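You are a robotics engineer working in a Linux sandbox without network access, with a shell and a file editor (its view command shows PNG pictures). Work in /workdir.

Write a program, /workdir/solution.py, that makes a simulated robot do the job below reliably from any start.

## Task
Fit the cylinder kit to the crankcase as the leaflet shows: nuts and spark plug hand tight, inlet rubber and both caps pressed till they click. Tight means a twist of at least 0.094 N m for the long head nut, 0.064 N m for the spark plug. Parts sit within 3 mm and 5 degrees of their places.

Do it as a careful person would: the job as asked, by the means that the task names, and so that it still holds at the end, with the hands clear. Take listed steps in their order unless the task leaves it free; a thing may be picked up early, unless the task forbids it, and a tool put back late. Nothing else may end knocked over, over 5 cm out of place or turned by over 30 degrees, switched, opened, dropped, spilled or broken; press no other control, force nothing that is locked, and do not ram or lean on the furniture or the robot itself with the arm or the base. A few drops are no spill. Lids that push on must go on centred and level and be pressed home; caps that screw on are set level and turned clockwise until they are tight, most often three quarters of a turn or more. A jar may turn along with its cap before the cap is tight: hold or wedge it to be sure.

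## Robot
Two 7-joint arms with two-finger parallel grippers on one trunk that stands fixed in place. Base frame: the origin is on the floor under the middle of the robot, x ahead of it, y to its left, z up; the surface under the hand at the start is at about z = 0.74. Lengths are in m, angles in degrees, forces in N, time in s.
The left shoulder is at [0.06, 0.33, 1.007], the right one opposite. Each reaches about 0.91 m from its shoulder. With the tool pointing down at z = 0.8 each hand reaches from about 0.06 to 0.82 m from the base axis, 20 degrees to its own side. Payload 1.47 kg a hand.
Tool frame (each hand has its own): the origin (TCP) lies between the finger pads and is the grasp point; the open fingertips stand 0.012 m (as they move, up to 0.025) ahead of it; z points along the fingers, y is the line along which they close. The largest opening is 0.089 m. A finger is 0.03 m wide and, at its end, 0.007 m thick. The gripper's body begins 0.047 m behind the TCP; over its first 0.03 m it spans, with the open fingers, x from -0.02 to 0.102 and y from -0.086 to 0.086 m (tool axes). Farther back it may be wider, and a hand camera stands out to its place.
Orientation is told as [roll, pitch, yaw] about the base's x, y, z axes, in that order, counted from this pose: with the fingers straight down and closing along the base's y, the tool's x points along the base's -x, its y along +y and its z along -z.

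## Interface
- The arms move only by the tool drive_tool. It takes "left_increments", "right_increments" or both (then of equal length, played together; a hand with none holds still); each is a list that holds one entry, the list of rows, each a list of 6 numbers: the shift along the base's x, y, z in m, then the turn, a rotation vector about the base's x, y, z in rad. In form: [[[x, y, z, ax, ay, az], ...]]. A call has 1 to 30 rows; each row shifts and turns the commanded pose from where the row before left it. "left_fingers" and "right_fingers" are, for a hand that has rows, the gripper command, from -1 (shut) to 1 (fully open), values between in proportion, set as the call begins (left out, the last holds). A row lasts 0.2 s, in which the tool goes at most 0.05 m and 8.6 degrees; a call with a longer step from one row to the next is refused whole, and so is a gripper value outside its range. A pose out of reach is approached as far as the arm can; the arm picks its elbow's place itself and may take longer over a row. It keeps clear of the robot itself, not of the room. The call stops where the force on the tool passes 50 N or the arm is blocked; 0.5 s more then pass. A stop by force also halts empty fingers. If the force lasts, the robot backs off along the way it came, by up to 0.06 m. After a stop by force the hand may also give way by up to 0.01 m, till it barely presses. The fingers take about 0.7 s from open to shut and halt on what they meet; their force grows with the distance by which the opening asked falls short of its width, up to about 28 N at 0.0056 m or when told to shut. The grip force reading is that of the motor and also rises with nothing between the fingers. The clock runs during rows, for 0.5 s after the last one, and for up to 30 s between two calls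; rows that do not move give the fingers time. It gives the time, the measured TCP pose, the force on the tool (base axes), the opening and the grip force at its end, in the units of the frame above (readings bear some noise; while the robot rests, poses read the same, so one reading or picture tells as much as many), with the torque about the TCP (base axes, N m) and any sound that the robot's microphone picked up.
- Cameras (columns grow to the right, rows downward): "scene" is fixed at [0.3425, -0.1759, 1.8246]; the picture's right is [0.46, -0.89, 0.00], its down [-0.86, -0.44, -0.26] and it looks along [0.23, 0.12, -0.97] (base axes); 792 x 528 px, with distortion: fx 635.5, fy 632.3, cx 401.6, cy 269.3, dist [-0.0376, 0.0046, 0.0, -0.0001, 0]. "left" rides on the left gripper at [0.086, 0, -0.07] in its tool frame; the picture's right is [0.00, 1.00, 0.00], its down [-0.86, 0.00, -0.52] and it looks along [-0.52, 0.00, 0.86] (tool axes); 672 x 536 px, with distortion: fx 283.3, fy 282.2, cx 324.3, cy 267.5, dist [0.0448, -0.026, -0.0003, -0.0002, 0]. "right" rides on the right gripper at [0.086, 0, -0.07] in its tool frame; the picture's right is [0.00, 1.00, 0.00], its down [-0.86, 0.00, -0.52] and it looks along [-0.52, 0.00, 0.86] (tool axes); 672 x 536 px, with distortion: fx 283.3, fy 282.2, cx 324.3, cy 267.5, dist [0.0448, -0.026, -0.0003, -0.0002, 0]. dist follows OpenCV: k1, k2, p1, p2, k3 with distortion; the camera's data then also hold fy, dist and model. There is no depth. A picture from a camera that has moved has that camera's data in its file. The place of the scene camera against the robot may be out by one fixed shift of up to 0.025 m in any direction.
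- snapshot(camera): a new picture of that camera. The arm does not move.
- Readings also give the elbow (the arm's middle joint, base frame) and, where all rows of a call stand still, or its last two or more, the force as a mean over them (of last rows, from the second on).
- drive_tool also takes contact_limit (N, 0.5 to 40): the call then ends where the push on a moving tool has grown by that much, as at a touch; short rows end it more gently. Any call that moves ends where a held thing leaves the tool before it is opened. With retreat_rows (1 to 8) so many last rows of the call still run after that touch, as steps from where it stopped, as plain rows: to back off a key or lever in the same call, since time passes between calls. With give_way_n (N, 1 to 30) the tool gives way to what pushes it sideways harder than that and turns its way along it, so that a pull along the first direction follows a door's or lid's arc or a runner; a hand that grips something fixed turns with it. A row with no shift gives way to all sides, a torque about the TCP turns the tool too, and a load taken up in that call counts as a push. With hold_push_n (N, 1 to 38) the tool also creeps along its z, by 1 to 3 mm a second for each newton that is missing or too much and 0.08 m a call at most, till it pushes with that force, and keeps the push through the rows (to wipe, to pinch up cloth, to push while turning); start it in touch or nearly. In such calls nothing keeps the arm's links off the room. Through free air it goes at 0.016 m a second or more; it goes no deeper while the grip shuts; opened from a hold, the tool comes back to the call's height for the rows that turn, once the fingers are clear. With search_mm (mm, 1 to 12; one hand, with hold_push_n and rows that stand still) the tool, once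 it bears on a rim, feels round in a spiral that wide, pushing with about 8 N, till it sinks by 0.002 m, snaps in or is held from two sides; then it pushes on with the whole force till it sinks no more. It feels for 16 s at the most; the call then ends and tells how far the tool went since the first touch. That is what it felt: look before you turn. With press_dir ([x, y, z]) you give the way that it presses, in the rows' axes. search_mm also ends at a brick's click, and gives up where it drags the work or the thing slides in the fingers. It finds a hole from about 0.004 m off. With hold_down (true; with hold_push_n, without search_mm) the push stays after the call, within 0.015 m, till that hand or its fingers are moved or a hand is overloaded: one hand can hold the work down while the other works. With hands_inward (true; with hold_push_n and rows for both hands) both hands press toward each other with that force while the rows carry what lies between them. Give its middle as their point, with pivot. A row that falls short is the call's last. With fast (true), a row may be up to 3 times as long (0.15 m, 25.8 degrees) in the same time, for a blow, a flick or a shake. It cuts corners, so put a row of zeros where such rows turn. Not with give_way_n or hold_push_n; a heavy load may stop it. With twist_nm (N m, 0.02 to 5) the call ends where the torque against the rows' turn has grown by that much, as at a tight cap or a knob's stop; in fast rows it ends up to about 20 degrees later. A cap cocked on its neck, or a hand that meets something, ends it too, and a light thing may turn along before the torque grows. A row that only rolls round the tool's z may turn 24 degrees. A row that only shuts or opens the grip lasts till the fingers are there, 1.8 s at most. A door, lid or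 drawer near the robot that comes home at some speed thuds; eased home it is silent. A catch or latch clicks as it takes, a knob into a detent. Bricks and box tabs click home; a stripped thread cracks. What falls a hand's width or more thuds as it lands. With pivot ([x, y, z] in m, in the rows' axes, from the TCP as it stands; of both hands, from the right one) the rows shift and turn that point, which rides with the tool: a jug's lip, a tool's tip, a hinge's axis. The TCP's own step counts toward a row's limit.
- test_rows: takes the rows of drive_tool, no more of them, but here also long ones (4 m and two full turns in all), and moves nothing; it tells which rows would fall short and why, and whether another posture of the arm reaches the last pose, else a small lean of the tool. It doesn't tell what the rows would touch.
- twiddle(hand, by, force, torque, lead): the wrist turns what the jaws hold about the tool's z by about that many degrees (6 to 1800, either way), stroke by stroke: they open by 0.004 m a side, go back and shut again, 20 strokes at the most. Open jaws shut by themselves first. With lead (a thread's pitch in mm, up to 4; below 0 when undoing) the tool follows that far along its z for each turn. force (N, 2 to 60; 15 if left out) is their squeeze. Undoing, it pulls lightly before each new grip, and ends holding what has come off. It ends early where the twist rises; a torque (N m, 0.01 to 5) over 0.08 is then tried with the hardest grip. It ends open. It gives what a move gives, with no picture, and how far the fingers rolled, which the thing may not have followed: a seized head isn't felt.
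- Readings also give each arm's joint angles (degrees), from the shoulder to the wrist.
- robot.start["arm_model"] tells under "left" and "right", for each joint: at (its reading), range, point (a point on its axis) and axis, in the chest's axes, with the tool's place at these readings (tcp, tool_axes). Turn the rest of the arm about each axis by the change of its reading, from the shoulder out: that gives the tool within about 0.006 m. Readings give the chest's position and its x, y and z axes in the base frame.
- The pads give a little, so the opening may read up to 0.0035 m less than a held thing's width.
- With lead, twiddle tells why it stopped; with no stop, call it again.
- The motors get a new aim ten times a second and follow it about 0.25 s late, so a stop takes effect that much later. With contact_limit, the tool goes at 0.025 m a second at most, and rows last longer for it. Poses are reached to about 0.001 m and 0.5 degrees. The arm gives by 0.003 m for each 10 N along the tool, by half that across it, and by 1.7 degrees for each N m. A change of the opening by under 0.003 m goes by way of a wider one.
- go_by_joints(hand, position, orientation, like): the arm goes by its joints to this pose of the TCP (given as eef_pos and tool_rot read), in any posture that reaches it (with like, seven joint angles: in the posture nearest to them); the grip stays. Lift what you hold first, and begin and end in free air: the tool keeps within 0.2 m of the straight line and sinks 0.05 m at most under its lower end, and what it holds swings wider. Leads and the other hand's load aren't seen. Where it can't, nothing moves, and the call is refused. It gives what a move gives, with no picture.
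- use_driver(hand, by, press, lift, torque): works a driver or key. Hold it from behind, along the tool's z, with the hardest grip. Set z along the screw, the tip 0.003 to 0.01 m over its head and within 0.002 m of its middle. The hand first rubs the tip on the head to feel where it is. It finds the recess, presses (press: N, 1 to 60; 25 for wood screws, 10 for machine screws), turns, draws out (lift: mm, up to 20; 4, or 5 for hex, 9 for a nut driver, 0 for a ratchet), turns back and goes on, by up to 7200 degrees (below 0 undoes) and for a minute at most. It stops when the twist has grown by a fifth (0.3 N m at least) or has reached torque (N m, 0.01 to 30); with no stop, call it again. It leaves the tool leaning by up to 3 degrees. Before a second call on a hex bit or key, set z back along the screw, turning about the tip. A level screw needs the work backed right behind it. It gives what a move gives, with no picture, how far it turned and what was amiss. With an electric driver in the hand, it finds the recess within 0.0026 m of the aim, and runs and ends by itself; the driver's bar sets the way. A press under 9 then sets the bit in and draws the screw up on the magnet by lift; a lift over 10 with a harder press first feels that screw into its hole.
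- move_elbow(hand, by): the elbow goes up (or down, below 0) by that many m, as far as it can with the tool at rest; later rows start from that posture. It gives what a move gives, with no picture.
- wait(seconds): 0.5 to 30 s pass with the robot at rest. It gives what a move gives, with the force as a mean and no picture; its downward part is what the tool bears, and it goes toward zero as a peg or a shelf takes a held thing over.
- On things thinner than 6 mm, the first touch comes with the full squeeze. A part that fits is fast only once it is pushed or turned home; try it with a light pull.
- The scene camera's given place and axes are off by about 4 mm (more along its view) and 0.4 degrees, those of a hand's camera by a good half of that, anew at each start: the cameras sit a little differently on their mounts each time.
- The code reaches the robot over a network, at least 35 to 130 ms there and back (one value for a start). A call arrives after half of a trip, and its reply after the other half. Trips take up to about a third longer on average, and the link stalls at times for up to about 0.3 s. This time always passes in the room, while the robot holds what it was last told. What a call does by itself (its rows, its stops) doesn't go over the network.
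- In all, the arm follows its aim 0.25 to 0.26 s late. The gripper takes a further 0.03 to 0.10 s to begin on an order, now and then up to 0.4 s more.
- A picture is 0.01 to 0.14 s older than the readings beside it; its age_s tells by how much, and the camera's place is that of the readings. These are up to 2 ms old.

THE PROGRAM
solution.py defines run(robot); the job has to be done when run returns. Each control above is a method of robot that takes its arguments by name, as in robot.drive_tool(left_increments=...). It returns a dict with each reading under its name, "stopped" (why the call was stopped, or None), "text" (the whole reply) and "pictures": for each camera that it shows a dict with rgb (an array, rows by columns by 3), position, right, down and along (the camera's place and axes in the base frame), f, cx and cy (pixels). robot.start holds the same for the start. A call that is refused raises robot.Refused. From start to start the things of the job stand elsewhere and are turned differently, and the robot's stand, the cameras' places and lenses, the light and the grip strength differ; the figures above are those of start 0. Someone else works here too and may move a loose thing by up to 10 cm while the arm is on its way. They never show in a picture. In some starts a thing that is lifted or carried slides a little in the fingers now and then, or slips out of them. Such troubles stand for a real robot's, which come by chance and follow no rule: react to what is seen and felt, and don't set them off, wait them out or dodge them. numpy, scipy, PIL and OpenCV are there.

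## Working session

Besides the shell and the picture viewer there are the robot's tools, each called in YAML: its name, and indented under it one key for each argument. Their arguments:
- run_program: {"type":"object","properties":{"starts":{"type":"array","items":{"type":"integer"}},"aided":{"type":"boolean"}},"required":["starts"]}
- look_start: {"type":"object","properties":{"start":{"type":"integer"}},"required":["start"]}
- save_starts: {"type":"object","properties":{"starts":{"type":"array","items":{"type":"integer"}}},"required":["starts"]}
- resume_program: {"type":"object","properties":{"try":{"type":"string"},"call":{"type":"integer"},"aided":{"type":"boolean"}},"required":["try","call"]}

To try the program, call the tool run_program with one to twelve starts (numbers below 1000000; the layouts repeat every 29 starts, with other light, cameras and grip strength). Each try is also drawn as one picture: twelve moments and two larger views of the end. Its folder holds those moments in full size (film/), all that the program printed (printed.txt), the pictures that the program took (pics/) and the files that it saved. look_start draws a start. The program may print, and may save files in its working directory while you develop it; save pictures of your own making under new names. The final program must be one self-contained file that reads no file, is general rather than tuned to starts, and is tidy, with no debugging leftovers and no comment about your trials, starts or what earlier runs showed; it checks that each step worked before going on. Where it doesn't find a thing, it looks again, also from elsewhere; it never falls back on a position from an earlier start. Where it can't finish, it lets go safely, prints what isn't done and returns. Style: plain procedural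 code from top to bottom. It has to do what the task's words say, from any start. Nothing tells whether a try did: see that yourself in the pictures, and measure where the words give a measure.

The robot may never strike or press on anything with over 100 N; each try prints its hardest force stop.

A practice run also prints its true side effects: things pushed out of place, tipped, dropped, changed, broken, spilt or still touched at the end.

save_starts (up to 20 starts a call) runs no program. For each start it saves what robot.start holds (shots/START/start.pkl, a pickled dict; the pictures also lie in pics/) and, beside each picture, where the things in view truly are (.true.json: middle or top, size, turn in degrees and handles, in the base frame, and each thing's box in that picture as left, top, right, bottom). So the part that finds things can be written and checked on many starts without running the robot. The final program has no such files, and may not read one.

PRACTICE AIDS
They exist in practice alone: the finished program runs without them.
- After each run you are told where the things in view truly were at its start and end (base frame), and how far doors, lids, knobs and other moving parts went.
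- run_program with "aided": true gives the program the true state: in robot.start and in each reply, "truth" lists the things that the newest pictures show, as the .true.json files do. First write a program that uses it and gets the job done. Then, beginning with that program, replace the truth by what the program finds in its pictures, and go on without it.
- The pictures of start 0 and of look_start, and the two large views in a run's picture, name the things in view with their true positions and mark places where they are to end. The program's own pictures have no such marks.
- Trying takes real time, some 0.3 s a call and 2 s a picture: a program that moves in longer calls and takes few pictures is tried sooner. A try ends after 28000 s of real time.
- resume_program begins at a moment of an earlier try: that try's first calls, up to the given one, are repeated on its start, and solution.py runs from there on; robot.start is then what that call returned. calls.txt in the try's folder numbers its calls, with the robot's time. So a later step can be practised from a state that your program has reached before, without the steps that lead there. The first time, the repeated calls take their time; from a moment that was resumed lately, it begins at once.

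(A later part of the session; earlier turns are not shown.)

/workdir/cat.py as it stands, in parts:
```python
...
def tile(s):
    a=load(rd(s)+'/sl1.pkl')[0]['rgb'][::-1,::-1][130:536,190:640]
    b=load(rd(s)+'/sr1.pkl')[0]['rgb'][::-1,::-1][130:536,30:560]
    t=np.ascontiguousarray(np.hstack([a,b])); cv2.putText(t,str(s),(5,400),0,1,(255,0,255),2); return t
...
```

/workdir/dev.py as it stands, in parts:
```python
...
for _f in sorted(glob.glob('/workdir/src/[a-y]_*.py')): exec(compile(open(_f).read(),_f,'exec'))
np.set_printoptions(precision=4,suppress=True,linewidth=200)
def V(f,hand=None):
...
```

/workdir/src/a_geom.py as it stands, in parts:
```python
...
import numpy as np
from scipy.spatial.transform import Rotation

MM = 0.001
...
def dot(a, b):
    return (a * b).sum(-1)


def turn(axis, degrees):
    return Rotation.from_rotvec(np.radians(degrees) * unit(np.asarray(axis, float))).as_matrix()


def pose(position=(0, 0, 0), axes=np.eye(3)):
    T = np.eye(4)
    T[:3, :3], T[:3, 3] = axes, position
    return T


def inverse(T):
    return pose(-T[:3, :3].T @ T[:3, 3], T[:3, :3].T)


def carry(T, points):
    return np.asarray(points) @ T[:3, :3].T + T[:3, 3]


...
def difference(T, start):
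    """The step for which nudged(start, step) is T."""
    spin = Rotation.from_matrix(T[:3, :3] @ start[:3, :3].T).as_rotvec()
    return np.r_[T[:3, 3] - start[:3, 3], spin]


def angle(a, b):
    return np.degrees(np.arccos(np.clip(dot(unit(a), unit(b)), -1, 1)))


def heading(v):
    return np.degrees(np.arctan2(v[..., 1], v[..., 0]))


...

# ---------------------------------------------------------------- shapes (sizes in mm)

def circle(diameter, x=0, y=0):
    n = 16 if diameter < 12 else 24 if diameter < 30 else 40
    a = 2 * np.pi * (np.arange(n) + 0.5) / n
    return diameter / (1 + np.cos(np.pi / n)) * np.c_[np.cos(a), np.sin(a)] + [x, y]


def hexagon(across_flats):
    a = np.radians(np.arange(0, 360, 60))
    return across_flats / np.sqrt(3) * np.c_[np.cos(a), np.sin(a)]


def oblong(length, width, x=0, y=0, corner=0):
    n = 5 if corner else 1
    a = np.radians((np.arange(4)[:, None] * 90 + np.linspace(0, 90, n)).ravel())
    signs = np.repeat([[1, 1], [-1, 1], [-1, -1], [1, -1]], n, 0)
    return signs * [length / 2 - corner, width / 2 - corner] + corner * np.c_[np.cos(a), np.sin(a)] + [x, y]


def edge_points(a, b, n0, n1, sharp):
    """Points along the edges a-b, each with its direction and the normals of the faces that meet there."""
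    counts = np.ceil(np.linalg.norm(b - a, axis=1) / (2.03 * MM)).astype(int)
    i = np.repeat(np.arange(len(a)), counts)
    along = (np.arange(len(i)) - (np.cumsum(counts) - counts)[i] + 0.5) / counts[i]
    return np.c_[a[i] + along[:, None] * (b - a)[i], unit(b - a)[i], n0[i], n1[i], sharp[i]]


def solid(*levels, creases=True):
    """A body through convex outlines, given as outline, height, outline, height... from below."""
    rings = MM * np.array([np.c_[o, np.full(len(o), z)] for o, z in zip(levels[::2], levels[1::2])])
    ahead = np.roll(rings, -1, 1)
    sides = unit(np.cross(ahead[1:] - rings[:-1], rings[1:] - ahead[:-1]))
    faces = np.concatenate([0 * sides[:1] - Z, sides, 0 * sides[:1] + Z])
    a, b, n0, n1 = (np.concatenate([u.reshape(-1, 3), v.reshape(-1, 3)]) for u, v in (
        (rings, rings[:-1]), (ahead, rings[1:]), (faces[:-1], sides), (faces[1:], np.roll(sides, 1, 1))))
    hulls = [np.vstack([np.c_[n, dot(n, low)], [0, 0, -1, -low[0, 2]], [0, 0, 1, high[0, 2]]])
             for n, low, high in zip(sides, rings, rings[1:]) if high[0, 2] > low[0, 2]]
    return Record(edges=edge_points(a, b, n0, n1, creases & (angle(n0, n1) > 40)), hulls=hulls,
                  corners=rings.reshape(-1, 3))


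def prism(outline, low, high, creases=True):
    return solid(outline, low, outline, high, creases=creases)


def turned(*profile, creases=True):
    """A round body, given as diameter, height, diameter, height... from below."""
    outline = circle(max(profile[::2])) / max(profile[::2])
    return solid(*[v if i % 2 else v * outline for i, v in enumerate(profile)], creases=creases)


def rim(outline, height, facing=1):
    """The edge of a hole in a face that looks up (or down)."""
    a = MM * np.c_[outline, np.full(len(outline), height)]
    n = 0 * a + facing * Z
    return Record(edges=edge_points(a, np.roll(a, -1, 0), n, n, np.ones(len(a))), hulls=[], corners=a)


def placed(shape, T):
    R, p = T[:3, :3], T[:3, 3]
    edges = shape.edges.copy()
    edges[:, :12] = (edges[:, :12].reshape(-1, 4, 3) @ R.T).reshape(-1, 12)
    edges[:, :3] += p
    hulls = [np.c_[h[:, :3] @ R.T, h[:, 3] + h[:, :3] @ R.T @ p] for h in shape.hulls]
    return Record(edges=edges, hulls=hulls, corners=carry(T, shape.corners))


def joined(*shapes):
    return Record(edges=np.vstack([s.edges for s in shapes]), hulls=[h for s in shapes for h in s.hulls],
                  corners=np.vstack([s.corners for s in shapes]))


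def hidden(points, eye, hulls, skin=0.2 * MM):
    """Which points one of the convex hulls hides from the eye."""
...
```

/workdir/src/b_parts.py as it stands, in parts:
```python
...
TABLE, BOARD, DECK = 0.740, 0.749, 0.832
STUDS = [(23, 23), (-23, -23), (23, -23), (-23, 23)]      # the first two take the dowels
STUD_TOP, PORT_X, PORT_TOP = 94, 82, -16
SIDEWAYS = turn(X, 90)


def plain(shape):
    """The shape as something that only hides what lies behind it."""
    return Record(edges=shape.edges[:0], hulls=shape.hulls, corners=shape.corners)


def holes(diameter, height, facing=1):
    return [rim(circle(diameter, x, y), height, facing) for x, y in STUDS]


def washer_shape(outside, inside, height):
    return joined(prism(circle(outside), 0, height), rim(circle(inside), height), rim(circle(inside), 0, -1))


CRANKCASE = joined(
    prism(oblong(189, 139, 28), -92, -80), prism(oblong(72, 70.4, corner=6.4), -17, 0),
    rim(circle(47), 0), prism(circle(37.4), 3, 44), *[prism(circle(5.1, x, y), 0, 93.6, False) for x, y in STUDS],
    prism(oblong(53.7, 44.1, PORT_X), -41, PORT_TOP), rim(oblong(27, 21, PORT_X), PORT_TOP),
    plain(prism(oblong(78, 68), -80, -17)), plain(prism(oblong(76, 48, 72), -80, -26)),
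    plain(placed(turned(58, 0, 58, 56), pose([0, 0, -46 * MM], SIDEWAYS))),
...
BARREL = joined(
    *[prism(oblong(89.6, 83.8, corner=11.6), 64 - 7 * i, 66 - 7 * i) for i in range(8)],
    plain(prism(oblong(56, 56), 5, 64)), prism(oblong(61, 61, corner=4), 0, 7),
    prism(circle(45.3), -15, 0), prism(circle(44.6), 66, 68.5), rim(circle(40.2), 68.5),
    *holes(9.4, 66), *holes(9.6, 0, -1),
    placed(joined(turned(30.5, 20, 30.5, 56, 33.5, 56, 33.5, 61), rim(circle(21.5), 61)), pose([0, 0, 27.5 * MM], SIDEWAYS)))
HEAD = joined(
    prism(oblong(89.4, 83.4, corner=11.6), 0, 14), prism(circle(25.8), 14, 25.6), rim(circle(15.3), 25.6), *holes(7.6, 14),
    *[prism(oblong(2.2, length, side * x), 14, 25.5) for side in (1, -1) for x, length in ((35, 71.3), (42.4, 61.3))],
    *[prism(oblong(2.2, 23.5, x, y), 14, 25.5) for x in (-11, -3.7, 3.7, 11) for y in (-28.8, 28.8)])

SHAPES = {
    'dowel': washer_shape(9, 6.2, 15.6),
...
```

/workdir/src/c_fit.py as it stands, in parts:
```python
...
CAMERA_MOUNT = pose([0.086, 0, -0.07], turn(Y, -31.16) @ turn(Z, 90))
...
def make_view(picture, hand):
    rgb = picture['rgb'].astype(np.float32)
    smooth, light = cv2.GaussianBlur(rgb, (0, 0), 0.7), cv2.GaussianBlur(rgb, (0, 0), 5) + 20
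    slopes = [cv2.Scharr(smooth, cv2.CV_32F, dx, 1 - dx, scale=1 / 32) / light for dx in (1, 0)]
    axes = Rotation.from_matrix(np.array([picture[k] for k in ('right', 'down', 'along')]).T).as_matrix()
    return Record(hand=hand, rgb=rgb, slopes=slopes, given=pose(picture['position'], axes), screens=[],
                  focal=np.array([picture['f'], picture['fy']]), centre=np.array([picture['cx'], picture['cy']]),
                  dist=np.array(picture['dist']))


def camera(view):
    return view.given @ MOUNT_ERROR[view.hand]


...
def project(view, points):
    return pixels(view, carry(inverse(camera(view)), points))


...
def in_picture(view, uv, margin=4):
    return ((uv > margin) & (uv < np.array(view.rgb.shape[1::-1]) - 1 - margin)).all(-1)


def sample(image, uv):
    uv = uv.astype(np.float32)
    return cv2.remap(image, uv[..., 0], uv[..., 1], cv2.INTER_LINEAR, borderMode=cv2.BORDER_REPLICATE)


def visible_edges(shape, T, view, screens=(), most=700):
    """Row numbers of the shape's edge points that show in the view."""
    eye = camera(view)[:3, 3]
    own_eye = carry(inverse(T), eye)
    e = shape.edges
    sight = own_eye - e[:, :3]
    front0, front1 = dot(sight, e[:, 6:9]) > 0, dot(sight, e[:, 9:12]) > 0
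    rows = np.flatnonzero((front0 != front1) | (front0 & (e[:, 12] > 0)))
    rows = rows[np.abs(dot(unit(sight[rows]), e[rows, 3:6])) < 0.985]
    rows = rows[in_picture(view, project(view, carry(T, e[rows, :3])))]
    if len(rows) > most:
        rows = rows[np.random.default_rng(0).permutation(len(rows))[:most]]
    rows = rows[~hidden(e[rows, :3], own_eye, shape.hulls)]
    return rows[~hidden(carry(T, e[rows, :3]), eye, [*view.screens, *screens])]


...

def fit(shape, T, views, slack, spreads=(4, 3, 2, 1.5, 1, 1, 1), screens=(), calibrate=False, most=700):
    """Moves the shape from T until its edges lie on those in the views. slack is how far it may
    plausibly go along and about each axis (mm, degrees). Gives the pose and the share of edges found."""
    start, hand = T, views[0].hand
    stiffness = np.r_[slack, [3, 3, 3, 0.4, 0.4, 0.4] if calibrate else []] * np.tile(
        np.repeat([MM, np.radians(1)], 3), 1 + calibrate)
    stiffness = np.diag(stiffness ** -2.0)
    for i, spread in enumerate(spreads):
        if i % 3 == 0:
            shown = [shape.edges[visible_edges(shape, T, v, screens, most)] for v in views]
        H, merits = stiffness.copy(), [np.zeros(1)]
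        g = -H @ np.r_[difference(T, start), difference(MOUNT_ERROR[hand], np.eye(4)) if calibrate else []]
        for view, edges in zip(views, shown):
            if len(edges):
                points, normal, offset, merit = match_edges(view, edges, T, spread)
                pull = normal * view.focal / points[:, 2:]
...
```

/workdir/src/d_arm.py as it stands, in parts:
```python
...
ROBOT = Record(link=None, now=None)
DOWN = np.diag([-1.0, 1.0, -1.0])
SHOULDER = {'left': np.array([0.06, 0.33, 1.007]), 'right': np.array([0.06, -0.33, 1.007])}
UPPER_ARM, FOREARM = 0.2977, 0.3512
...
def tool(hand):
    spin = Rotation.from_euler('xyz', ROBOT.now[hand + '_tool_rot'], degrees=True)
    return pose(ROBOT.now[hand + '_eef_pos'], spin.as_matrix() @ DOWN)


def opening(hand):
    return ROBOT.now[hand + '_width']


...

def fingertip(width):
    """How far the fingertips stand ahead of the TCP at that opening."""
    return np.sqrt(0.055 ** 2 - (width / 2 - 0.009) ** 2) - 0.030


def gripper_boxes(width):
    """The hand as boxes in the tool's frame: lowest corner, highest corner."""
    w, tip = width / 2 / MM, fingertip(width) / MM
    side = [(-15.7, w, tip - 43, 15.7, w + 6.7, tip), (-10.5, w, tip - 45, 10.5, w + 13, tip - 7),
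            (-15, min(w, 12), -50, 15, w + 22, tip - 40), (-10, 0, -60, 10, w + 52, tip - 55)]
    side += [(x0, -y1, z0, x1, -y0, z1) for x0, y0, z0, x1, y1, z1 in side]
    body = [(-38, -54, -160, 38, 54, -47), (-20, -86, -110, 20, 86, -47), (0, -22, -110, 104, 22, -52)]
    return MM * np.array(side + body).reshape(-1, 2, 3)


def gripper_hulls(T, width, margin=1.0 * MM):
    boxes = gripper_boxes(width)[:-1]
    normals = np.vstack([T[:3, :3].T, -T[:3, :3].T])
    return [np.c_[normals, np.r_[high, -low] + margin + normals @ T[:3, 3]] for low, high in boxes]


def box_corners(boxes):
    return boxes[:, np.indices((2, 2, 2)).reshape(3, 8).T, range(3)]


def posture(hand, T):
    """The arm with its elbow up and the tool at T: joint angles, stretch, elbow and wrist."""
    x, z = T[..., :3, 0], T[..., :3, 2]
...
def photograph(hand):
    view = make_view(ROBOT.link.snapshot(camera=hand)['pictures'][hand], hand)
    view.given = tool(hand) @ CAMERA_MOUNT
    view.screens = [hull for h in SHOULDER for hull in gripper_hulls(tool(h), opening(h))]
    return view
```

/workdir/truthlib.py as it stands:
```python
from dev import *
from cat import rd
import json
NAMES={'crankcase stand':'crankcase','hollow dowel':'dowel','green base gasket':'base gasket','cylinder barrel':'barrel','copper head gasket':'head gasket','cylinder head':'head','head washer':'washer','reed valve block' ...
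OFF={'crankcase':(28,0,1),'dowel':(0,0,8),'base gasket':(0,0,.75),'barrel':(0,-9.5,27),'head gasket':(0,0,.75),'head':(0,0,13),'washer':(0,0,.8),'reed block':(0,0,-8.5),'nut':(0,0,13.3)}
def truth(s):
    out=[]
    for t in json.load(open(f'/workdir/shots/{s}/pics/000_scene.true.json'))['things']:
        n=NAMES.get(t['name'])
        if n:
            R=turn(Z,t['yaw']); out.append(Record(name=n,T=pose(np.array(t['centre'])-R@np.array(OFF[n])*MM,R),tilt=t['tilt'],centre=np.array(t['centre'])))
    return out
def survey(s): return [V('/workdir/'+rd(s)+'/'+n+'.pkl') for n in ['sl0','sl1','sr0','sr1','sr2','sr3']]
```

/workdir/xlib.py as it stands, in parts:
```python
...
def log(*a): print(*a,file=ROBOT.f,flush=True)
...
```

View /workdir/v/a.png

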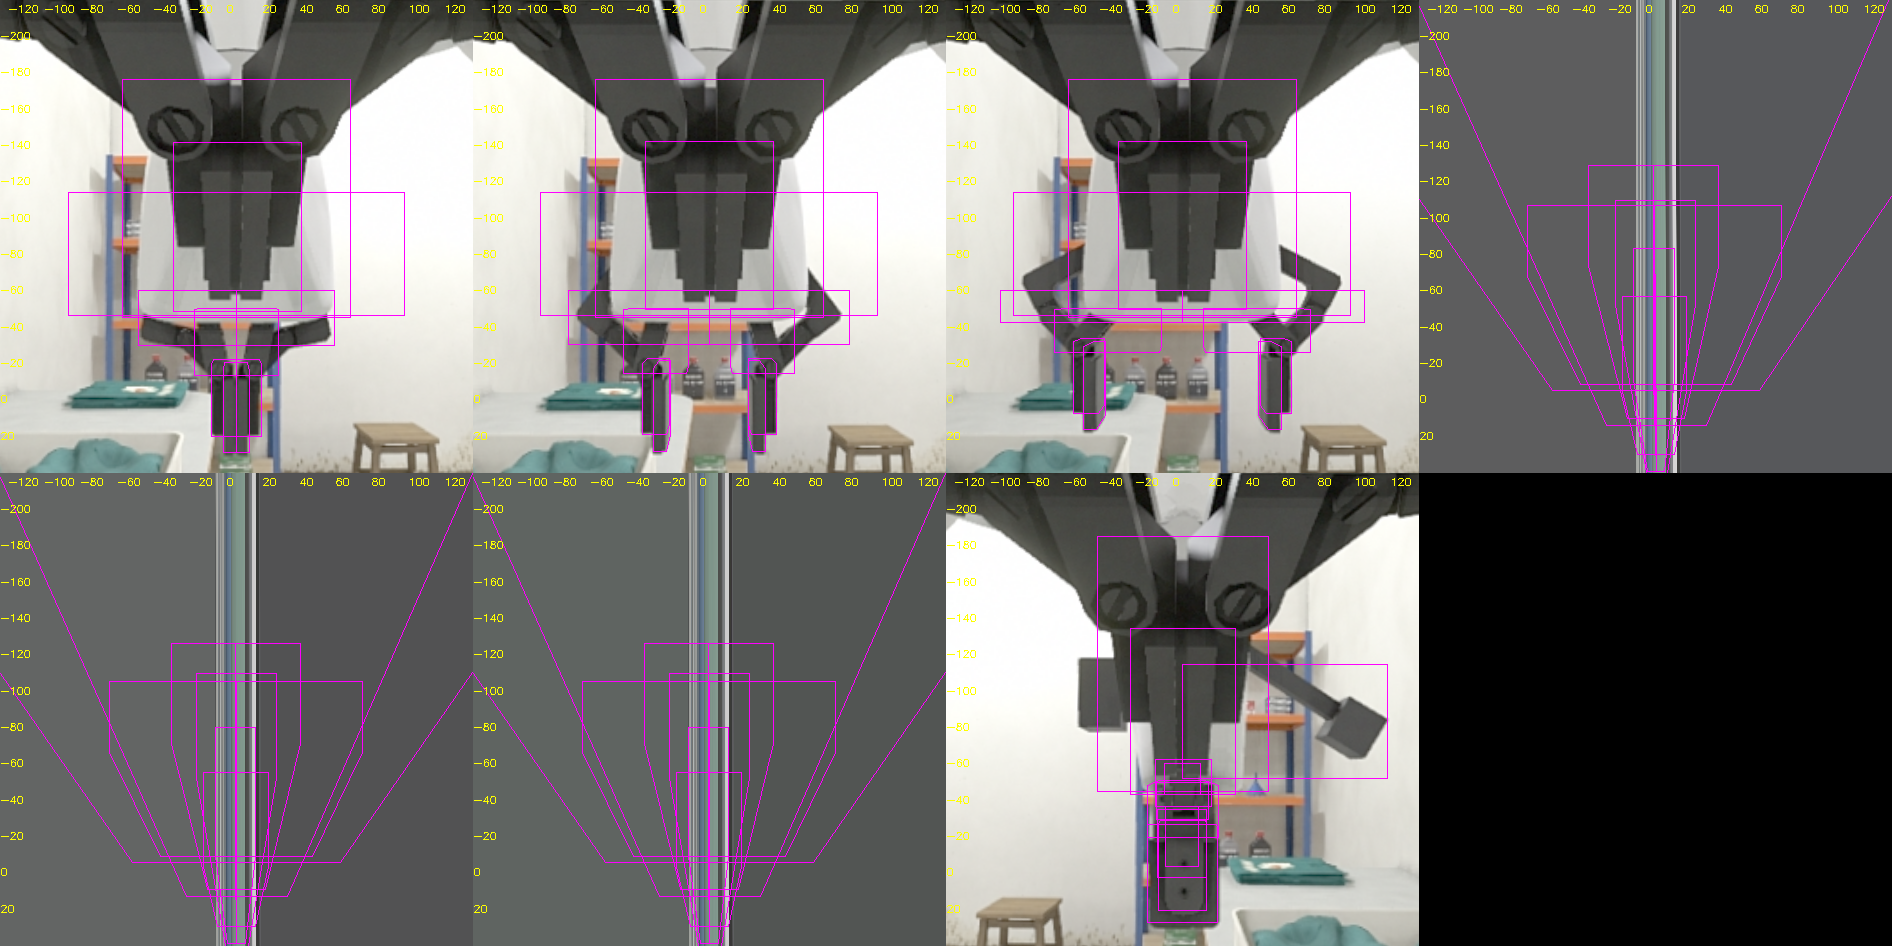

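```bash
cd /workdir && python3 - <<'EOF'
p='src/a_geom.py'; s=open(p).read()
s=s.replace('''    hulls = [np.vstack([np.c_[n, dot(n, low)], [0, 0, -1, -low[0, 2]], [0, 0, 1, high[0, 2]]])
             for n, low, high in zip(sides, rings, rings[1:]) if high[0, 2] > low[0, 2]]
    return Record(edges=edge_points(a, b, n0, n1, creases & (angle(n0, n1) > 40)), hulls=hulls,
                  corners=rings.reshape(-1, 3))
''','''    layers = [(n, low, high) for n, low, high in zip(sides, rings, rings[1:]) if high[0, 2] > low[0, 2]]
    return Record(edges=edge_points(a, b, n0, n1, creases & (angle(n0, n1) > 40)),
                  hulls=[np.vstack([np.c_[n, dot(n, low)], [0, 0, -1, -low[0, 2]], [0, 0, 1, high[0, 2]]])
                         for n, low, high in layers],
                  corners=[np.vstack([low, high]) for _, low, high in layers])
''')
s=s.replace("np.ones(len(a))), hulls=[], corners=a)","np.ones(len(a))), hulls=[], corners=[])")
s=s.replace("corners=carry(T, shape.corners))","corners=[carry(T, c) for c in shape.corners])")
s=s.replace("corners=np.vstack([s.corners for s in shapes]))","corners=[c for s in shapes for c in s.corners])")
s=s.replace('''# ---------------------------------------------------------------- shapes (sizes in mm)
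''','''# ---------------------------------------------------------------- shapes (sizes in mm)
# A shape is a set of convex hulls, each with its planes and corners, and points along the edges.
''')
open(p,'w').write(s)

p='src/d_arm.py'; s=open(p).read()
a=s.index("def gripper_boxes"); b=s.index("def box_corners")
s=s[:a]+'''def gripper_boxes(width):
    """The hand as boxes in the tool's frame (lowest and highest corner): fingers, links, body, camera, wrist."""
    w, tip = width / 2 / MM, fingertip(width) / MM
    side = [(-15.7, w, tip - 43, 15.7, w + 6.7, tip), (-10.5, w, tip - 45, 10.5, w + 13, tip - 8),
            (-15, min(w, 0.7 * w + 2), -50, 15, w + 20, tip - 42), (-9, w + 10, tip - 70, 9, w + 32, tip - 46),
            (-9, w + 25, tip - 92, 9, min(w + 52, 87), tip - 54)]
    sides = [box for x0, y0, z0, x1, y1, z1 in side for box in ((x0, y0, z0, x1, y1, z1), (x0, -y1, z0, x1, -y0, z1))]
    body = [(-21, -53, -60, 21, 53, -47), (-28, -53, -75, 28, 53, -57), (-37, -53, -160, 37, 53, -72),
            (-56, -20, -119, -30, 20, -78), (35, -6, -125, 80, 6, -85), (73, -15, -80, 100, 15, -61),
            (80, -15, -98, 110, 15, -75), (-48, -48, -300, 48, 48, -150)]
    return MM * np.array(sides + body).reshape(-1, 2, 3)


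def gripper_shape(T, width, margin=1.0 * MM):
    """What the hand hides from its own camera."""
    boxes = gripper_boxes(width)[:12] + [[-margin], [margin]]
    normals = np.vstack([T[:3, :3].T, -T[:3, :3].T])
    return Record(hulls=[np.c_[normals, np.r_[high, -low] + normals @ T[:3, 3]] for low, high in boxes],
                  corners=list(carry(T, box_corners(boxes))))


'''+s[b:]
s=s.replace("    view.screens = [hull for h in SHOULDER for hull in gripper_hulls(tool(h), opening(h))]\n","    view.gripper = gripper_shape(tool(hand), opening(hand))\n")
open(p,'w').write(s)

p='src/c_fit.py'; s=open(p).read()
s=s.replace(" screens=[],\n","\n").replace("[*view.screens, *screens]","[*view.gripper.hulls, *screens]")
s=s.replace('''def fit(shape, T, views, slack, spreads=(4, 3, 2, 1.5, 1, 1, 1), screens=(), calibrate=False, most=700):
    """Moves the shape from T until its edges lie on those in the views. slack is how far it may
    plausibly go along and about each axis (mm, degrees). Gives the pose and the share of edges found."""
    start, hand = T, views[0].hand
    stiffness = np.r_[slack, [3, 3, 3, 0.4, 0.4, 0.4] if calibrate else []] * np.tile(
        np.repeat([MM, np.radians(1)], 3), 1 + calibrate)
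    stiffness = np.diag(stiffness ** -2.0)
''','''def fit(shape, T, views, slack, spreads=(4, 3, 2, 1.5, 1, 1, 1), screens=(), axes=np.eye(3), calibrate=False, most=700):
    """Moves the shape from T until its edges lie on those in the views. slack is how far it may plausibly
    go along and about each of the axes (mm, degrees). Gives the pose and the share of edges found."""
    start, hand = T, views[0].hand
    slack = np.reshape([slack, (3, 3, 3, 0.4, 0.4, 0.4)][:1 + calibrate], (-1, 2, 3)) * [[MM], [np.radians(1)]]
    stiffness = block_diag(*[axes / s ** 2 @ axes.T for s in slack.reshape(-1, 3)])
''')
open(p,'w').write(s)
p='src/a_geom.py'; s=open(p).read()
s=s.replace("from scipy.spatial","from scipy.linalg import block_diag\nfrom scipy.spatial")
open(p,'w').write(s)
p='dev.py'; s=open(p).read()
import re
s=re.sub(r"    if 'gripper_hulls'.*\n    v.gripper=.*\n","    v.gripper=gripper_shape(v.given@inverse(CAMERA_MOUNT),r[h+'_width'])\n",s)
open(p,'w').write(s)

p='src/b_parts.py'; s=open(p).read()
a=s.index("SHAPES = {")
s=s[:a]+'''LEFT_BOARD = joined(
    prism(oblong(280, 220), -9, 0), prism(oblong(22, 28, 105, 62), 0, 8), prism(oblong(32, 36, 43, 62), 0, 26),
    prism(circle(38, 45, -45), 0, 10), *[prism(circle(4.4, -108, y), 0, 5) for y in (40, 78)],
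    *[plain(prism(oblong(4, 28, x, 63), 0, 7.5)) for x in (-58, -12)],
    *[plain(prism(oblong(4, 52, x, -51), 0, 7.5)) for x in (-112, -58)])

RIGHT_BOARD = joined(
    prism(oblong(280, 220), -9, 0), *[prism(oblong(70, 4, 75, y), 0, 6) for y in (12, 78)],
    prism(oblong(23, 23, -5, -70), 0, 14), prism(circle(10.4, 60, -70), 0, 12),
    *[prism(circle(4.3, -62, y), 0, 7) for y in (78, 36, -6, -48)],
    *[plain(prism(circle(6, -108, y), 0, 12)) for y in (78, 36, -6, -48)])

LEAFLET = joined(placed(prism(oblong(3, 420, 1.5), 2, 302), pose([0, 0, 3.5 * MM], turn(Y, 30))),
                 plain(prism(oblong(160, 420, 85), 0, 4)))


def hold(width, height, pitches=(0,), pad=0, aside=0, spins=(0,), cost=0):
    """Ways to hold a part across that width. The point of the fingertips' edge that is pad from its middle lies
    at that height of the part and aside of its axis, while the tool leans by a pitch, one way or the other."""
    found = []
    for spin, pitch, side in product(spins, pitches, (1, -1)):
        if side > 0 or pitch or pad or aside:
            axes = turn(Y, -side * pitch) @ DOWN
            tcp = np.array([-side * aside, 0, height]) * MM - axes @ [side * pad * MM, 0, fingertip(width * MM)]
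            found.append(Record(tool=pose(axes=turn(Z, spin)) @ pose(tcp, axes), width=width * MM, cost=cost,
                                straight=not (pitch or pad or aside)))
    return found


def kind(shape, colour, size, symmetry, rests, *holds):
    """symmetry: the turn about its axis after which it looks the same. rests: how else than upright it may lie."""
    return Record(shape=shape, colour=colour, size=size * MM, symmetry=symmetry, rests=[np.eye(3), *rests],
                  holds=sum(holds, []))


ROUND, LYING, ON_FLAT = 15, turn(Y, 90), turn(Y, 90) @ turn(Z, 30)
KINDS = {
    'dowel': kind(
        washer_shape(9, 6.2, 15.6), 'brass', 10, ROUND, [LYING],
        hold(9, 7, (0, 15, 30, 45), 7), hold(9, 6, [55], -9), hold(9, 6, [35], -11), hold(9, 8, [90], 0, -3.6)),
    'base gasket': kind(
        joined(prism(oblong(61, 61, corner=3), 0, 1.5), rim(circle(47.2), 1.5), *holes(10.1, 1.5)), 'mint', 66, 90, [],
        hold(61, -3), hold(61, -2.5, (15, 30), 6, 12), hold(61, 0.3, cost=3)),
    'barrel': kind(
        BARREL, 'steel', 80, 360, [LYING, LYING.T],
        hold(83.8, 45, spins=(0, 180)), hold(83.8, 46, (15, 30, 35, 45, 55), spins=(0, 180)),
        hold(83.8, 62, [90], 0, -10, spins=(0, 180))),
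    'head gasket': kind(
        washer_shape(55, 45.8, 1.5), 'copper', 60, ROUND, [],
        hold(55, -2), hold(55, -2, (15, 30), 9), hold(55, 0.3, cost=3)),
    'head': kind(
        HEAD, 'steel', 80, 180, [],
        hold(25.8, 16, spins=[90]), hold(25.8, 18.5, (15, 30), 9, spins=[90]), hold(83.4, 7, (0, 15, 30, 45), 7, cost=1)),
    'washer': kind(
        washer_shape(14.8, 7.2, 1.6), 'steel', 15, ROUND, [],
        hold(14.8, -2.2, (30, 40), 12), hold(14.8, -1.5, cost=1), hold(14.8, 0.3, cost=3)),
    'nut': kind(
        joined(prism(circle(13), 0, 9), prism(hexagon(13), 9, 26.7), rim(circle(6.5), 0, -1)), 'zinc', 15, 60, [ON_FLAT],
        hold(13, 14.5), hold(13, 14, (15, 30, 45), 7), hold(15, 14.5, spins=[30], cost=2),
        hold(15, 18.6, [55], -6, spins=[30]), hold(15, 15.5, [35], -9, spins=[30]), hold(15, 17, [90], 0, -5.5, [30])),
    'spark plug': kind(
        joined(prism(circle(13.5), 0, 12.5), prism(hexagon(20.9), 12.5, 22.7),
               turned(18, 22.7, 16, 27.5, 12, 27.5, 12, 54.5, 8.3, 56.6, 6.3, 56.6, 6.3, 63.8)), 'steel', 24, 60, [ON_FLAT],
        hold(12, 35, spins=(0, 15, 30, 45)), hold(12, 38, (15, 35, 55), spins=(0, 30)),
        hold(12, 39, [35], -4, spins=[30]), hold(12, 44, [90], 0, -7, [30])),
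    'plug cap': kind(
        turned(20.7, 0, 20.7, 29.5, 17.7, 33.3, 17.7, 43, 9.8, 49.8), 'red', 22, ROUND, [LYING],
        hold(20.7, 12), hold(20.7, 17, (15, 35, 55)), hold(20.7, 17, [35], -4), hold(20.7, 18, [90], 0, -7)),
    'reed block': kind(
        joined(prism(oblong(46, 38), 0, 7.5), rim(oblong(19.2, 13), 7.5),
               solid(oblong(25, 3.3), -24.5, oblong(26, 20), -3.5, oblong(26, 20), 0)),
        'black', 40, 180, [turn(X, 54.7), turn(Y, 66.8)],
        hold(38, 1.5, [0], 0, 10), hold(38, 0, (15, 30, 45), 7, 5), hold(46, 1.5, spins=[90]),
        hold(46, 0, (15, 30, 45, 55), 7, spins=[90])),
    'inlet rubber': kind(
        joined(prism(oblong(46, 37.5), 0, 3.4), turned(29.2, 3.4, 29.2, 31.9, 26.2, 33.4), rim(circle(21.2), 33.4),
               prism(circle(29.6), 11, 18.2), prism(oblong(18, 12), -6.8, 0)),
        'black', 40, 180, [turn(X, 28), turn(Y, 26), turn(X, 98), turn(Y, 106)],
        hold(29.2, 12, spins=range(0, 180, 15)), hold(29.2, 14, (15, 35, 55), 4, spins=range(0, 180, 30))),
    'inlet cap': kind(
        prism(circle(34.6), 0, 11.9), 'yellow', 34, ROUND, [],
        hold(34.6, 3), hold(34.6, 4, (15, 30), 10)),
}
'''
s=s.replace('''STUD_TOP, PORT_X, PORT_TOP = 94, 82, -16
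SIDEWAYS = turn(X, 90)
''','''STUD_TOP, PORT_X, PORT_TOP = 93.6, 82, -16
SIDEWAYS = turn(X, 90)
DOWN = np.diag([-1.0, 1.0, -1.0])                         # the tool's axes with the fingers straight down


def fingertip(width):
    """How far the fingertips stand ahead of the TCP at that opening."""
    return np.sqrt(0.055 ** 2 - (width / 2 - 0.009) ** 2) - 0.030
''').replace("0, 93.6, False","0, STUD_TOP, False")
open(p,'w').write(s)
p='src/a_geom.py'; s=open(p).read(); s="from itertools import product\n"+s; open(p,'w').write(s)
p='src/d_arm.py'; s=open(p).read()
s=s.replace("DOWN = np.diag([-1.0, 1.0, -1.0])\n","")
a=s.index("def fingertip"); b=s.index("def gripper_boxes"); s=s[:a]+s[b:]
open(p,'w').write(s)
p='dev.py'; s=open(p).read()
s=s.replace("np.set_printoptions","SHAPES={k:v.shape for k,v in KINDS.items()}\nnp.set_printoptions"); open(p,'w').write(s)
EOF
cat > src/e_find.py <<'EOF'
# ---------------------------------------------------------------- finding things

# Ranges of log(red/green), log(blue/green) and log(green), counted from the colour of the table.
COLOURS = {
    'green': (-0.07, 0.10, -0.10, 0.09, -9, 9), 'blue': (-0.2, 0.17, 0.22, 9, -9, 9),
    'mint': (-0.25, -0.05, -0.14, 0.0, -0.2, 9), 'copper': (0.47, 0.85, -0.6, -0.08, -9, 9),
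    'brass': (0.03, 0.62, -1.5, -0.27, -9, 9), 'zinc': (-0.03, 0.43, -0.48, -0.08, -9, 9),
    'red': (0.85, 9, -9, 9, -9, 9), 'yellow': (0.3, 0.85, -9, -0.7, -0.3, 9),
    'black': (0.14, 0.40, 0.03, 0.32, -9, -0.1), 'grey': (0.14, 0.43, -0.08, 0.26, -9, 9)}
TINTS = {'left': 0, 'right': 0}
CELL = 3 * MM
GRID = np.stack(np.meshgrid(np.arange(0.15, 1.05, CELL), np.arange(-0.85, 0.75, CELL), indexing='ij'), -1)
LEVEL, FREE = (3, 3, 0.3, 0.2, 0.2, 8), (3, 3, 3, 6, 6, 8)      # slack of a fit

# fixtures: the crankcase, boards and leaflet. loose and fitted: the parts. table: its edges.
WORLD = Record(fixtures={}, loose=[], fitted=[], table=None)


def thing(name, shape, T, score=1.0):
    return Record(name=name, shape=shape, T=T, score=score, body=placed(shape, T), relief=None)


def everything():
    return [*WORLD.fixtures.values(), *WORLD.loose, *WORLD.fitted]


def middle(item):
    corners = np.vstack(item.body.corners)
    return (corners.min(0) + corners.max(0)) / 2


def uncovered(view, shapes):
    """1 for the pixels that none of the shapes covers."""
    mask = np.ones(view.rgb.shape[:2], np.float32)
    for corners in (c for shape in shapes for c in shape.corners):
        cv2.fillConvexPoly(mask, cv2.convexHull(project(view, corners).clip(-2000, 2000).astype(np.int32)), 0)
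    return mask


def prepare(view):
    """Adds to the view its colours, counted from that of the table, and the run of its edges."""
    r, g, b = np.moveaxis(np.log(cv2.GaussianBlur(view.rgb, (0, 0), 0.8) + 3), -1, 0)
    view.free = cv2.erode(uncovered(view, [view.gripper]), np.ones((11, 11)))
    u, w, picked = r - g, b - g, (view.free > 0) & (g > 3.5)
    TINTS[view.hand] += np.histogram2d(u[picked][::7], w[picked][::7], 100, [[-0.6, 0.4]] * 2)[0]
    counts = np.sqrt(cv2.GaussianBlur(TINTS[view.hand], (0, 0), 1.5))
    table_and_board = counts[:55, :65] + 0.5 * counts[28:83, 7:72]
    u0, w0 = -0.595 + 0.01 * np.array(np.unravel_index(table_and_board.argmax(), table_and_board.shape))
    view.tones = np.dstack([u - u0, w - w0, g - 4.6]).astype(np.float32)
    gx, gy = view.slopes
    run = np.dstack([dot(gx, gx) - dot(gy, gy), 2 * dot(gx, gy)])
    size = np.hypot(run[..., 0], run[..., 1])
    view.busy = size / (size + 0.05 ** 2)
    view.run = cv2.GaussianBlur(run * (view.free / (size + 0.05 ** 2))[..., None], (0, 0), 1.5)
    view.colours = {}
    return view


def coloured(view, colour):
    """1 for the pixels that have that colour."""
    if colour not in view.colours:
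        limits = np.array(COLOURS['grey' if colour == 'steel' else colour], float)
        view.colours[colour] = cv2.inRange(view.tones, limits[::2], limits[1::2])
    return view.colours[colour] / np.float32(255)


def ground_plan(views, colour, height, masks=None):
    """For each cell of GRID, the share of the views that see that colour there, at that height."""
    rough = GRID[::10, ::10]
    index = np.stack(np.indices(GRID.shape[:2])[::-1], -1) / 10
    total = 0
    for view, mask in zip(views, masks or [v.free for v in views]):
        uv = sample(project(view, np.dstack([rough, np.full(rough.shape[:2], height)])).astype(np.float32), index)
        shown = coloured(view, colour) * (view.busy if colour == 'steel' else 1)
        total = total + cv2.remap(np.dstack([shown * mask, mask]), uv, None, cv2.INTER_LINEAR)
    return total[..., 0] / (total[..., 1] + 0.3)


def peaks(answer, apart, most, least):
    """The highest cells of the answer, some way apart."""
    answer, found = answer.copy(), []
    while len(found) < most and answer.max() > least:
        i, j = np.unravel_index(answer.argmax(), answer.shape)
        found.append((i, j))
        cv2.circle(answer, (int(j), int(i)), int(apart / CELL), -1.0, -1)
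    return found


def rectangles(plan, length, width, yaws, most=1, open_back=False):
    """Poses of rectangles (sizes in mm) that stand out of the plan."""
    reach = int(np.hypot(length, width) * MM / 2 / CELL) + 8
    answers = []
    for yaw in yaws:
        offsets = (np.stack(np.indices((2 * reach + 1,) * 2), -1) - reach) * CELL / MM @ turn(Z, yaw)[:2, :2]
        out = (np.abs(offsets) - [length / 2, width / 2]).max(-1)
        counted = offsets[..., 0] < (0 if open_back else np.inf)
        inside, outside = (out < 0) & (out > -25) & counted, (out > 0) & (out < 15) & counted
        answers.append(cv2.filter2D(plan, -1, np.float32(inside / inside.sum() - outside / outside.sum())))
    return [pose([*GRID[cell], 0], turn(Z, yaws[np.array([a[cell] for a in answers]).argmax()]))
            for cell in peaks(np.max(answers, 0), 0.8 * width * MM, most, 0.1)]


def best_views(views, point, screens=(), most=4):
    """The nearest views in which the point shows."""
    ranked = []
    for view in views:
        eye, uv = camera(view)[:3, 3], project(view, point)
        if (dot(point - eye, camera(view)[:3, 2]) > 0 and in_picture(view, uv, 12) and view.free[int(uv[1]), int(uv[0])]
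                and not hidden(point[None], eye, screens)[0]):
            ranked.append((np.linalg.norm(point - eye), len(ranked), view))
    return [view for _, _, view in sorted(ranked)[:most]]


def fit_fixture(name, shape, guesses, views):
    fits = [fit(shape, T, views, (8, 8, 0.3, 0.1, 0.1, 5), (8, 6, 4, 3, 2, 1.5, 1), most=300) for T in guesses]
    return thing(name, shape, *max(fits, key=lambda f: f[1]))


def find_crankcase(views):
    plates = rectangles(ground_plan(views, 'blue', TABLE + 0.012), 189, 139, range(0, 180, 4))
    guesses = [T @ pose([0, 0, DECK], turn(Z, yaw)) @ pose([-0.028, 0, 0]) for T in plates for yaw in (0, 180)]
    found = fit_fixture('crankcase', CRANKCASE, guesses, views) if guesses else None
    return found if found and found.score > 0.25 else None


def find_surroundings(views):
    """Enters the table's edges, the boards and the leaflet in WORLD."""
    green = ground_plan(views, 'green', TABLE)
    green = cv2.morphologyEx(np.uint8(green > 0.5), cv2.MORPH_OPEN, np.ones((5, 5)))
    xs, ys = GRID[green.sum(1) > 50, 0, 0], GRID[0, green.sum(0) > 40, 1]
    WORLD.table = Record(front=xs.min(), right=ys.min(), left=ys.max())
    on_table = (GRID[..., 0] > xs.min()) & (GRID[..., 1] > ys.min()) & (GRID[..., 1] < ys.max())
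    grey = ground_plan(views, 'grey', BOARD) * on_table
    sheets = rectangles(grey + ground_plan(views, 'blue', BOARD) - green, 80, 420, range(-40, 41, 3), open_back=True)
    if sheets:
        WORLD.fixtures['leaflet'] = fit_fixture('leaflet', LEAFLET, [sheets[0] @ pose([-0.048, 0, TABLE])], views)
    boards = sorted(rectangles(grey, 280, 220, range(-90, 90, 3), 2), key=lambda T: -T[1, 3])
    for T, name, shape in zip(boards, ('left board', 'right board'), (LEFT_BOARD, RIGHT_BOARD)):
        guesses = [T @ pose([0, 0, BOARD], turn(Z, yaw)) for yaw in (0, 180)]
        WORLD.fixtures[name] = fit_fixture(name, shape, guesses, views)
EOF
cat > f1.py <<'EOF'
from truthlib import *
ims=[]
for s in range(29):
    TINTS.update(left=0,right=0); WORLD.fixtures.clear(); vs=[prepare(v) for v in survey(s)]; t=time.time()
    c=find_crankcase(vs); t1=time.time(); find_surroundings(vs); t2=time.time(); tr=truth(s)
    g=[x for x in tr if x.name=='base gasket'][0]; w=[x for x in tr if x.name=='washer'][0]; F=WORLD.fixtures
    print(s,'%.1f %.1f'%(t1-t,t2-t1),'crank %.2f err %s'%(c.score,(difference(c.T,tr[0].T)*[1e3,1e3,1e3,57,57,57])[[0,1,5]].round(1)),'table %.3f %.3f %.3f'%tuple(vars(WORLD.table).values()),'leaf %.2f %s %.0f'%(F['leaflet'].score,F['leaflet'].T[:2,3].round(3),heading(F['leaflet'].T[:3,0])),
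      'L %.2f %s'%(F['left board'].score,(carry(inverse(F['left board'].T),g.T[:3,3])[:2]*1e3).round()),'R %.2f %s'%(F['right board'].score,(carry(inverse(F['right board'].T),w.T[:3,3])[:2]*1e3).round()))
EOF
python3 f1.py
```

```text
0 0.5 0.9 crank 0.59 err [-0.6 -1.4  0.2] table 0.351 -0.751 0.446 leaf 0.13 [0.397 0.179] -2 L 0.45 [-83. -50.] R 0.57 [-108.   81.]
1 0.5 0.9 crank 0.57 err [-1.   0.1  0.2] table 0.399 -0.751 0.449 leaf 0.66 [ 0.823 -0.093] 2 L 0.37 [-83. -51.] R 0.48 [-107.   80.]
2 0.5 1.0 crank 0.59 err [-1.7  0.7 -0.2] table 0.351 -0.643 0.551 leaf 0.87 [0.764 0.105] -3 L 0.61 [-83. -53.] R 0.68 [-106.   79.]
3 0.5 0.9 crank 0.54 err [-1.8 -1.8  0.2] table 0.399 -0.745 0.446 leaf 0.18 [ 0.459 -0.157] -1 L 0.45 [-83. -51.] R 0.56 [-106.   80.]
4 0.5 1.0 crank 0.48 err [-0.4 -3.3  0.4] table 0.399 -0.694 0.497 leaf 0.67 [0.814 0.046] 5 L 0.59 [-84. -48.] R 0.58 [-108.   79.]
5 0.5 1.0 crank 0.60 err [-0.1 -0.6  0.3] table 0.402 -0.646 0.548 leaf 0.68 [0.832 0.118] 7 L 0.44 [-86. -50.] R 0.68 [-109.   77.]
6 0.5 1.0 crank 0.54 err [-0.4  1.1  0.1] table 0.249 -0.691 0.500 leaf 0.77 [0.636 0.067] 4 L 0.52 [-84. -51.] R 0.64 [-109.   77.]
7 0.5 1.0 crank 0.46 err [-0. -1. -0.] table 0.351 -0.634 0.551 leaf 0.60 [0.787 0.11 ] -8 L 0.52 [-85. -51.] R 0.46 [-110.   76.]
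8 0.5 1.0 crank 0.45 err [-0.7 -1.1 -0.6] table 0.249 -0.751 0.449 leaf 0.62 [0.661 0.008] -2 L 0.56 [-84. -52.] R 0.53 [-107.   81.]
9 0.5 1.1 crank 0.61 err [-0.2  2.5 -0.1] table 0.252 -0.595 0.599 leaf 0.67 [0.695 0.127] -1 L 0.51 [-85. -54.] R 0.60 [-109.   77.]
10 0.6 1.0 crank 0.62 err [-1.6  1.  -0.2] table 0.300 -0.649 0.548 leaf 0.64 [0.742 0.064] 14 L 0.55 [-83. -52.] R 0.64 [-106.   79.]
11 0.5 1.0 crank 0.64 err [-0.6 -0.1 -0.2] table 0.351 -0.745 0.446 leaf 0.79 [0.782 0.025] 8 L 0.46 [-84. -51.] R 0.61 [-107.   79.]
12 0.6 1.0 crank 0.50 err [ 1.  -1.7 -0.3] table 0.402 -0.751 0.452 leaf 0.74 [ 0.814 -0.003] 8 L 0.46 [-87. -53.] R 0.57 [-109.   81.]
13 0.6 1.0 crank 0.48 err [ 1.1 -0.  -0.2] table 0.351 -0.697 0.500 leaf 0.67 [0.769 0.018] -6 L 0.37 [-84. -53.] R 0.49 [-109.   79.]
14 0.5 1.1 crank 0.47 err [ 1.8 -3.1 -0.6] table 0.354 -0.742 0.437 leaf 0.38 [ 0.792 -0.029] 1 L 0.44 [-86. -48.] R 0.46 [-108.   80.]
15 0.5 1.0 crank 0.51 err [-2.  -0.2  0.4] table 0.351 -0.793 0.398 leaf 0.64 [ 0.773 -0.001] -6 L 0.55 [-84. -51.] R 0.58 [-106.   79.]
16 0.6 1.1 crank 0.54 err [-2.5 -0.5 -0.7] table 0.297 -0.748 0.449 leaf 0.65 [0.749 0.007] -8 L 0.52 [-83. -52.] R 0.54 [-105.   79.]
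17 0.5 1.1 crank 0.55 err [-3.8 -0.2  0. ] table 0.297 -0.694 0.500 leaf 0.67 [0.711 0.026] 1 L 0.50 [-81. -51.] R 0.60 [-104.   79.]
18 0.5 0.9 crank 0.63 err [ 0.2 -0.1 -0.2] table 0.303 -0.793 0.401 leaf 0.84 [ 0.724 -0.11 ] 6 L 0.48 [-85. -52.] R 0.54 [-108.   78.]
19 0.4 0.8 crank 0.46 err [-1.9 -2.6  0.3] table 0.399 -0.742 0.446 leaf 0.55 [0.818 0.029] -7 L 0.50 [-84. -50.] R 0.54 [-107.   78.]
20 0.4 0.8 crank 0.37 err [-0.2 -0.1  0.8] table 0.300 -0.751 0.449 leaf 0.60 [0.727 0.033] -4 L 0.34 [-83. -52.] R 0.49 [-110.   80.]
21 0.4 0.8 crank 0.60 err [-0.   0.7 -0.3] table 0.399 -0.643 0.551 leaf 0.81 [0.846 0.144] -6 L 0.58 [-85. -52.] R 0.65 [-108.   77.]
22 0.4 0.8 crank 0.52 err [-1.8  0.8  0.2] table 0.249 -0.649 0.551 leaf 0.66 [0.694 0.033] 19 L 0.57 [-83. -54.] R 0.56 [-105.   81.]
23 0.4 0.8 crank 0.60 err [-1.4 -3.  -0.1] table 0.399 -0.589 0.599 leaf 0.74 [0.823 0.094] -4 L 0.41 [-86. -50.] R 0.62 [-107.   79.]
24 0.4 0.8 crank 0.59 err [-3.7  3.   0.4] table 0.297 -0.736 0.449 leaf 0.72 [0.697 0.035] 4 L 0.42 [-81. -54.] R 0.69 [-104.   76.]
25 0.4 0.8 crank 0.61 err [ 1.2 -4.6 -0. ] table 0.351 -0.646 0.551 leaf 0.70 [0.78  0.108] -9 L 0.37 [-85. -48.] R 0.58 [-110.   81.]
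26 0.4 0.7 crank 0.46 err [-0.9  0.9 -0.1] table 0.252 -0.751 0.446 leaf 0.65 [ 0.671 -0.042] 4 L 0.48 [-84. -53.] R 0.50 [-108.   79.]
27 0.4 0.7 crank 0.62 err [-0.8  2.7  0.3] table 0.399 -0.637 0.548 leaf 0.65 [0.818 0.127] -2 L 0.47 [-84. -54.] R 0.71 [-108.   75.]
28 0.4 0.7 crank 0.68 err [-1.1 -1.1 -0.5] table 0.300 -0.694 0.497 leaf 0.86 [0.69  0.048] -5 L 0.64 [-84. -51.] R 0.68 [-106.   79.]
```

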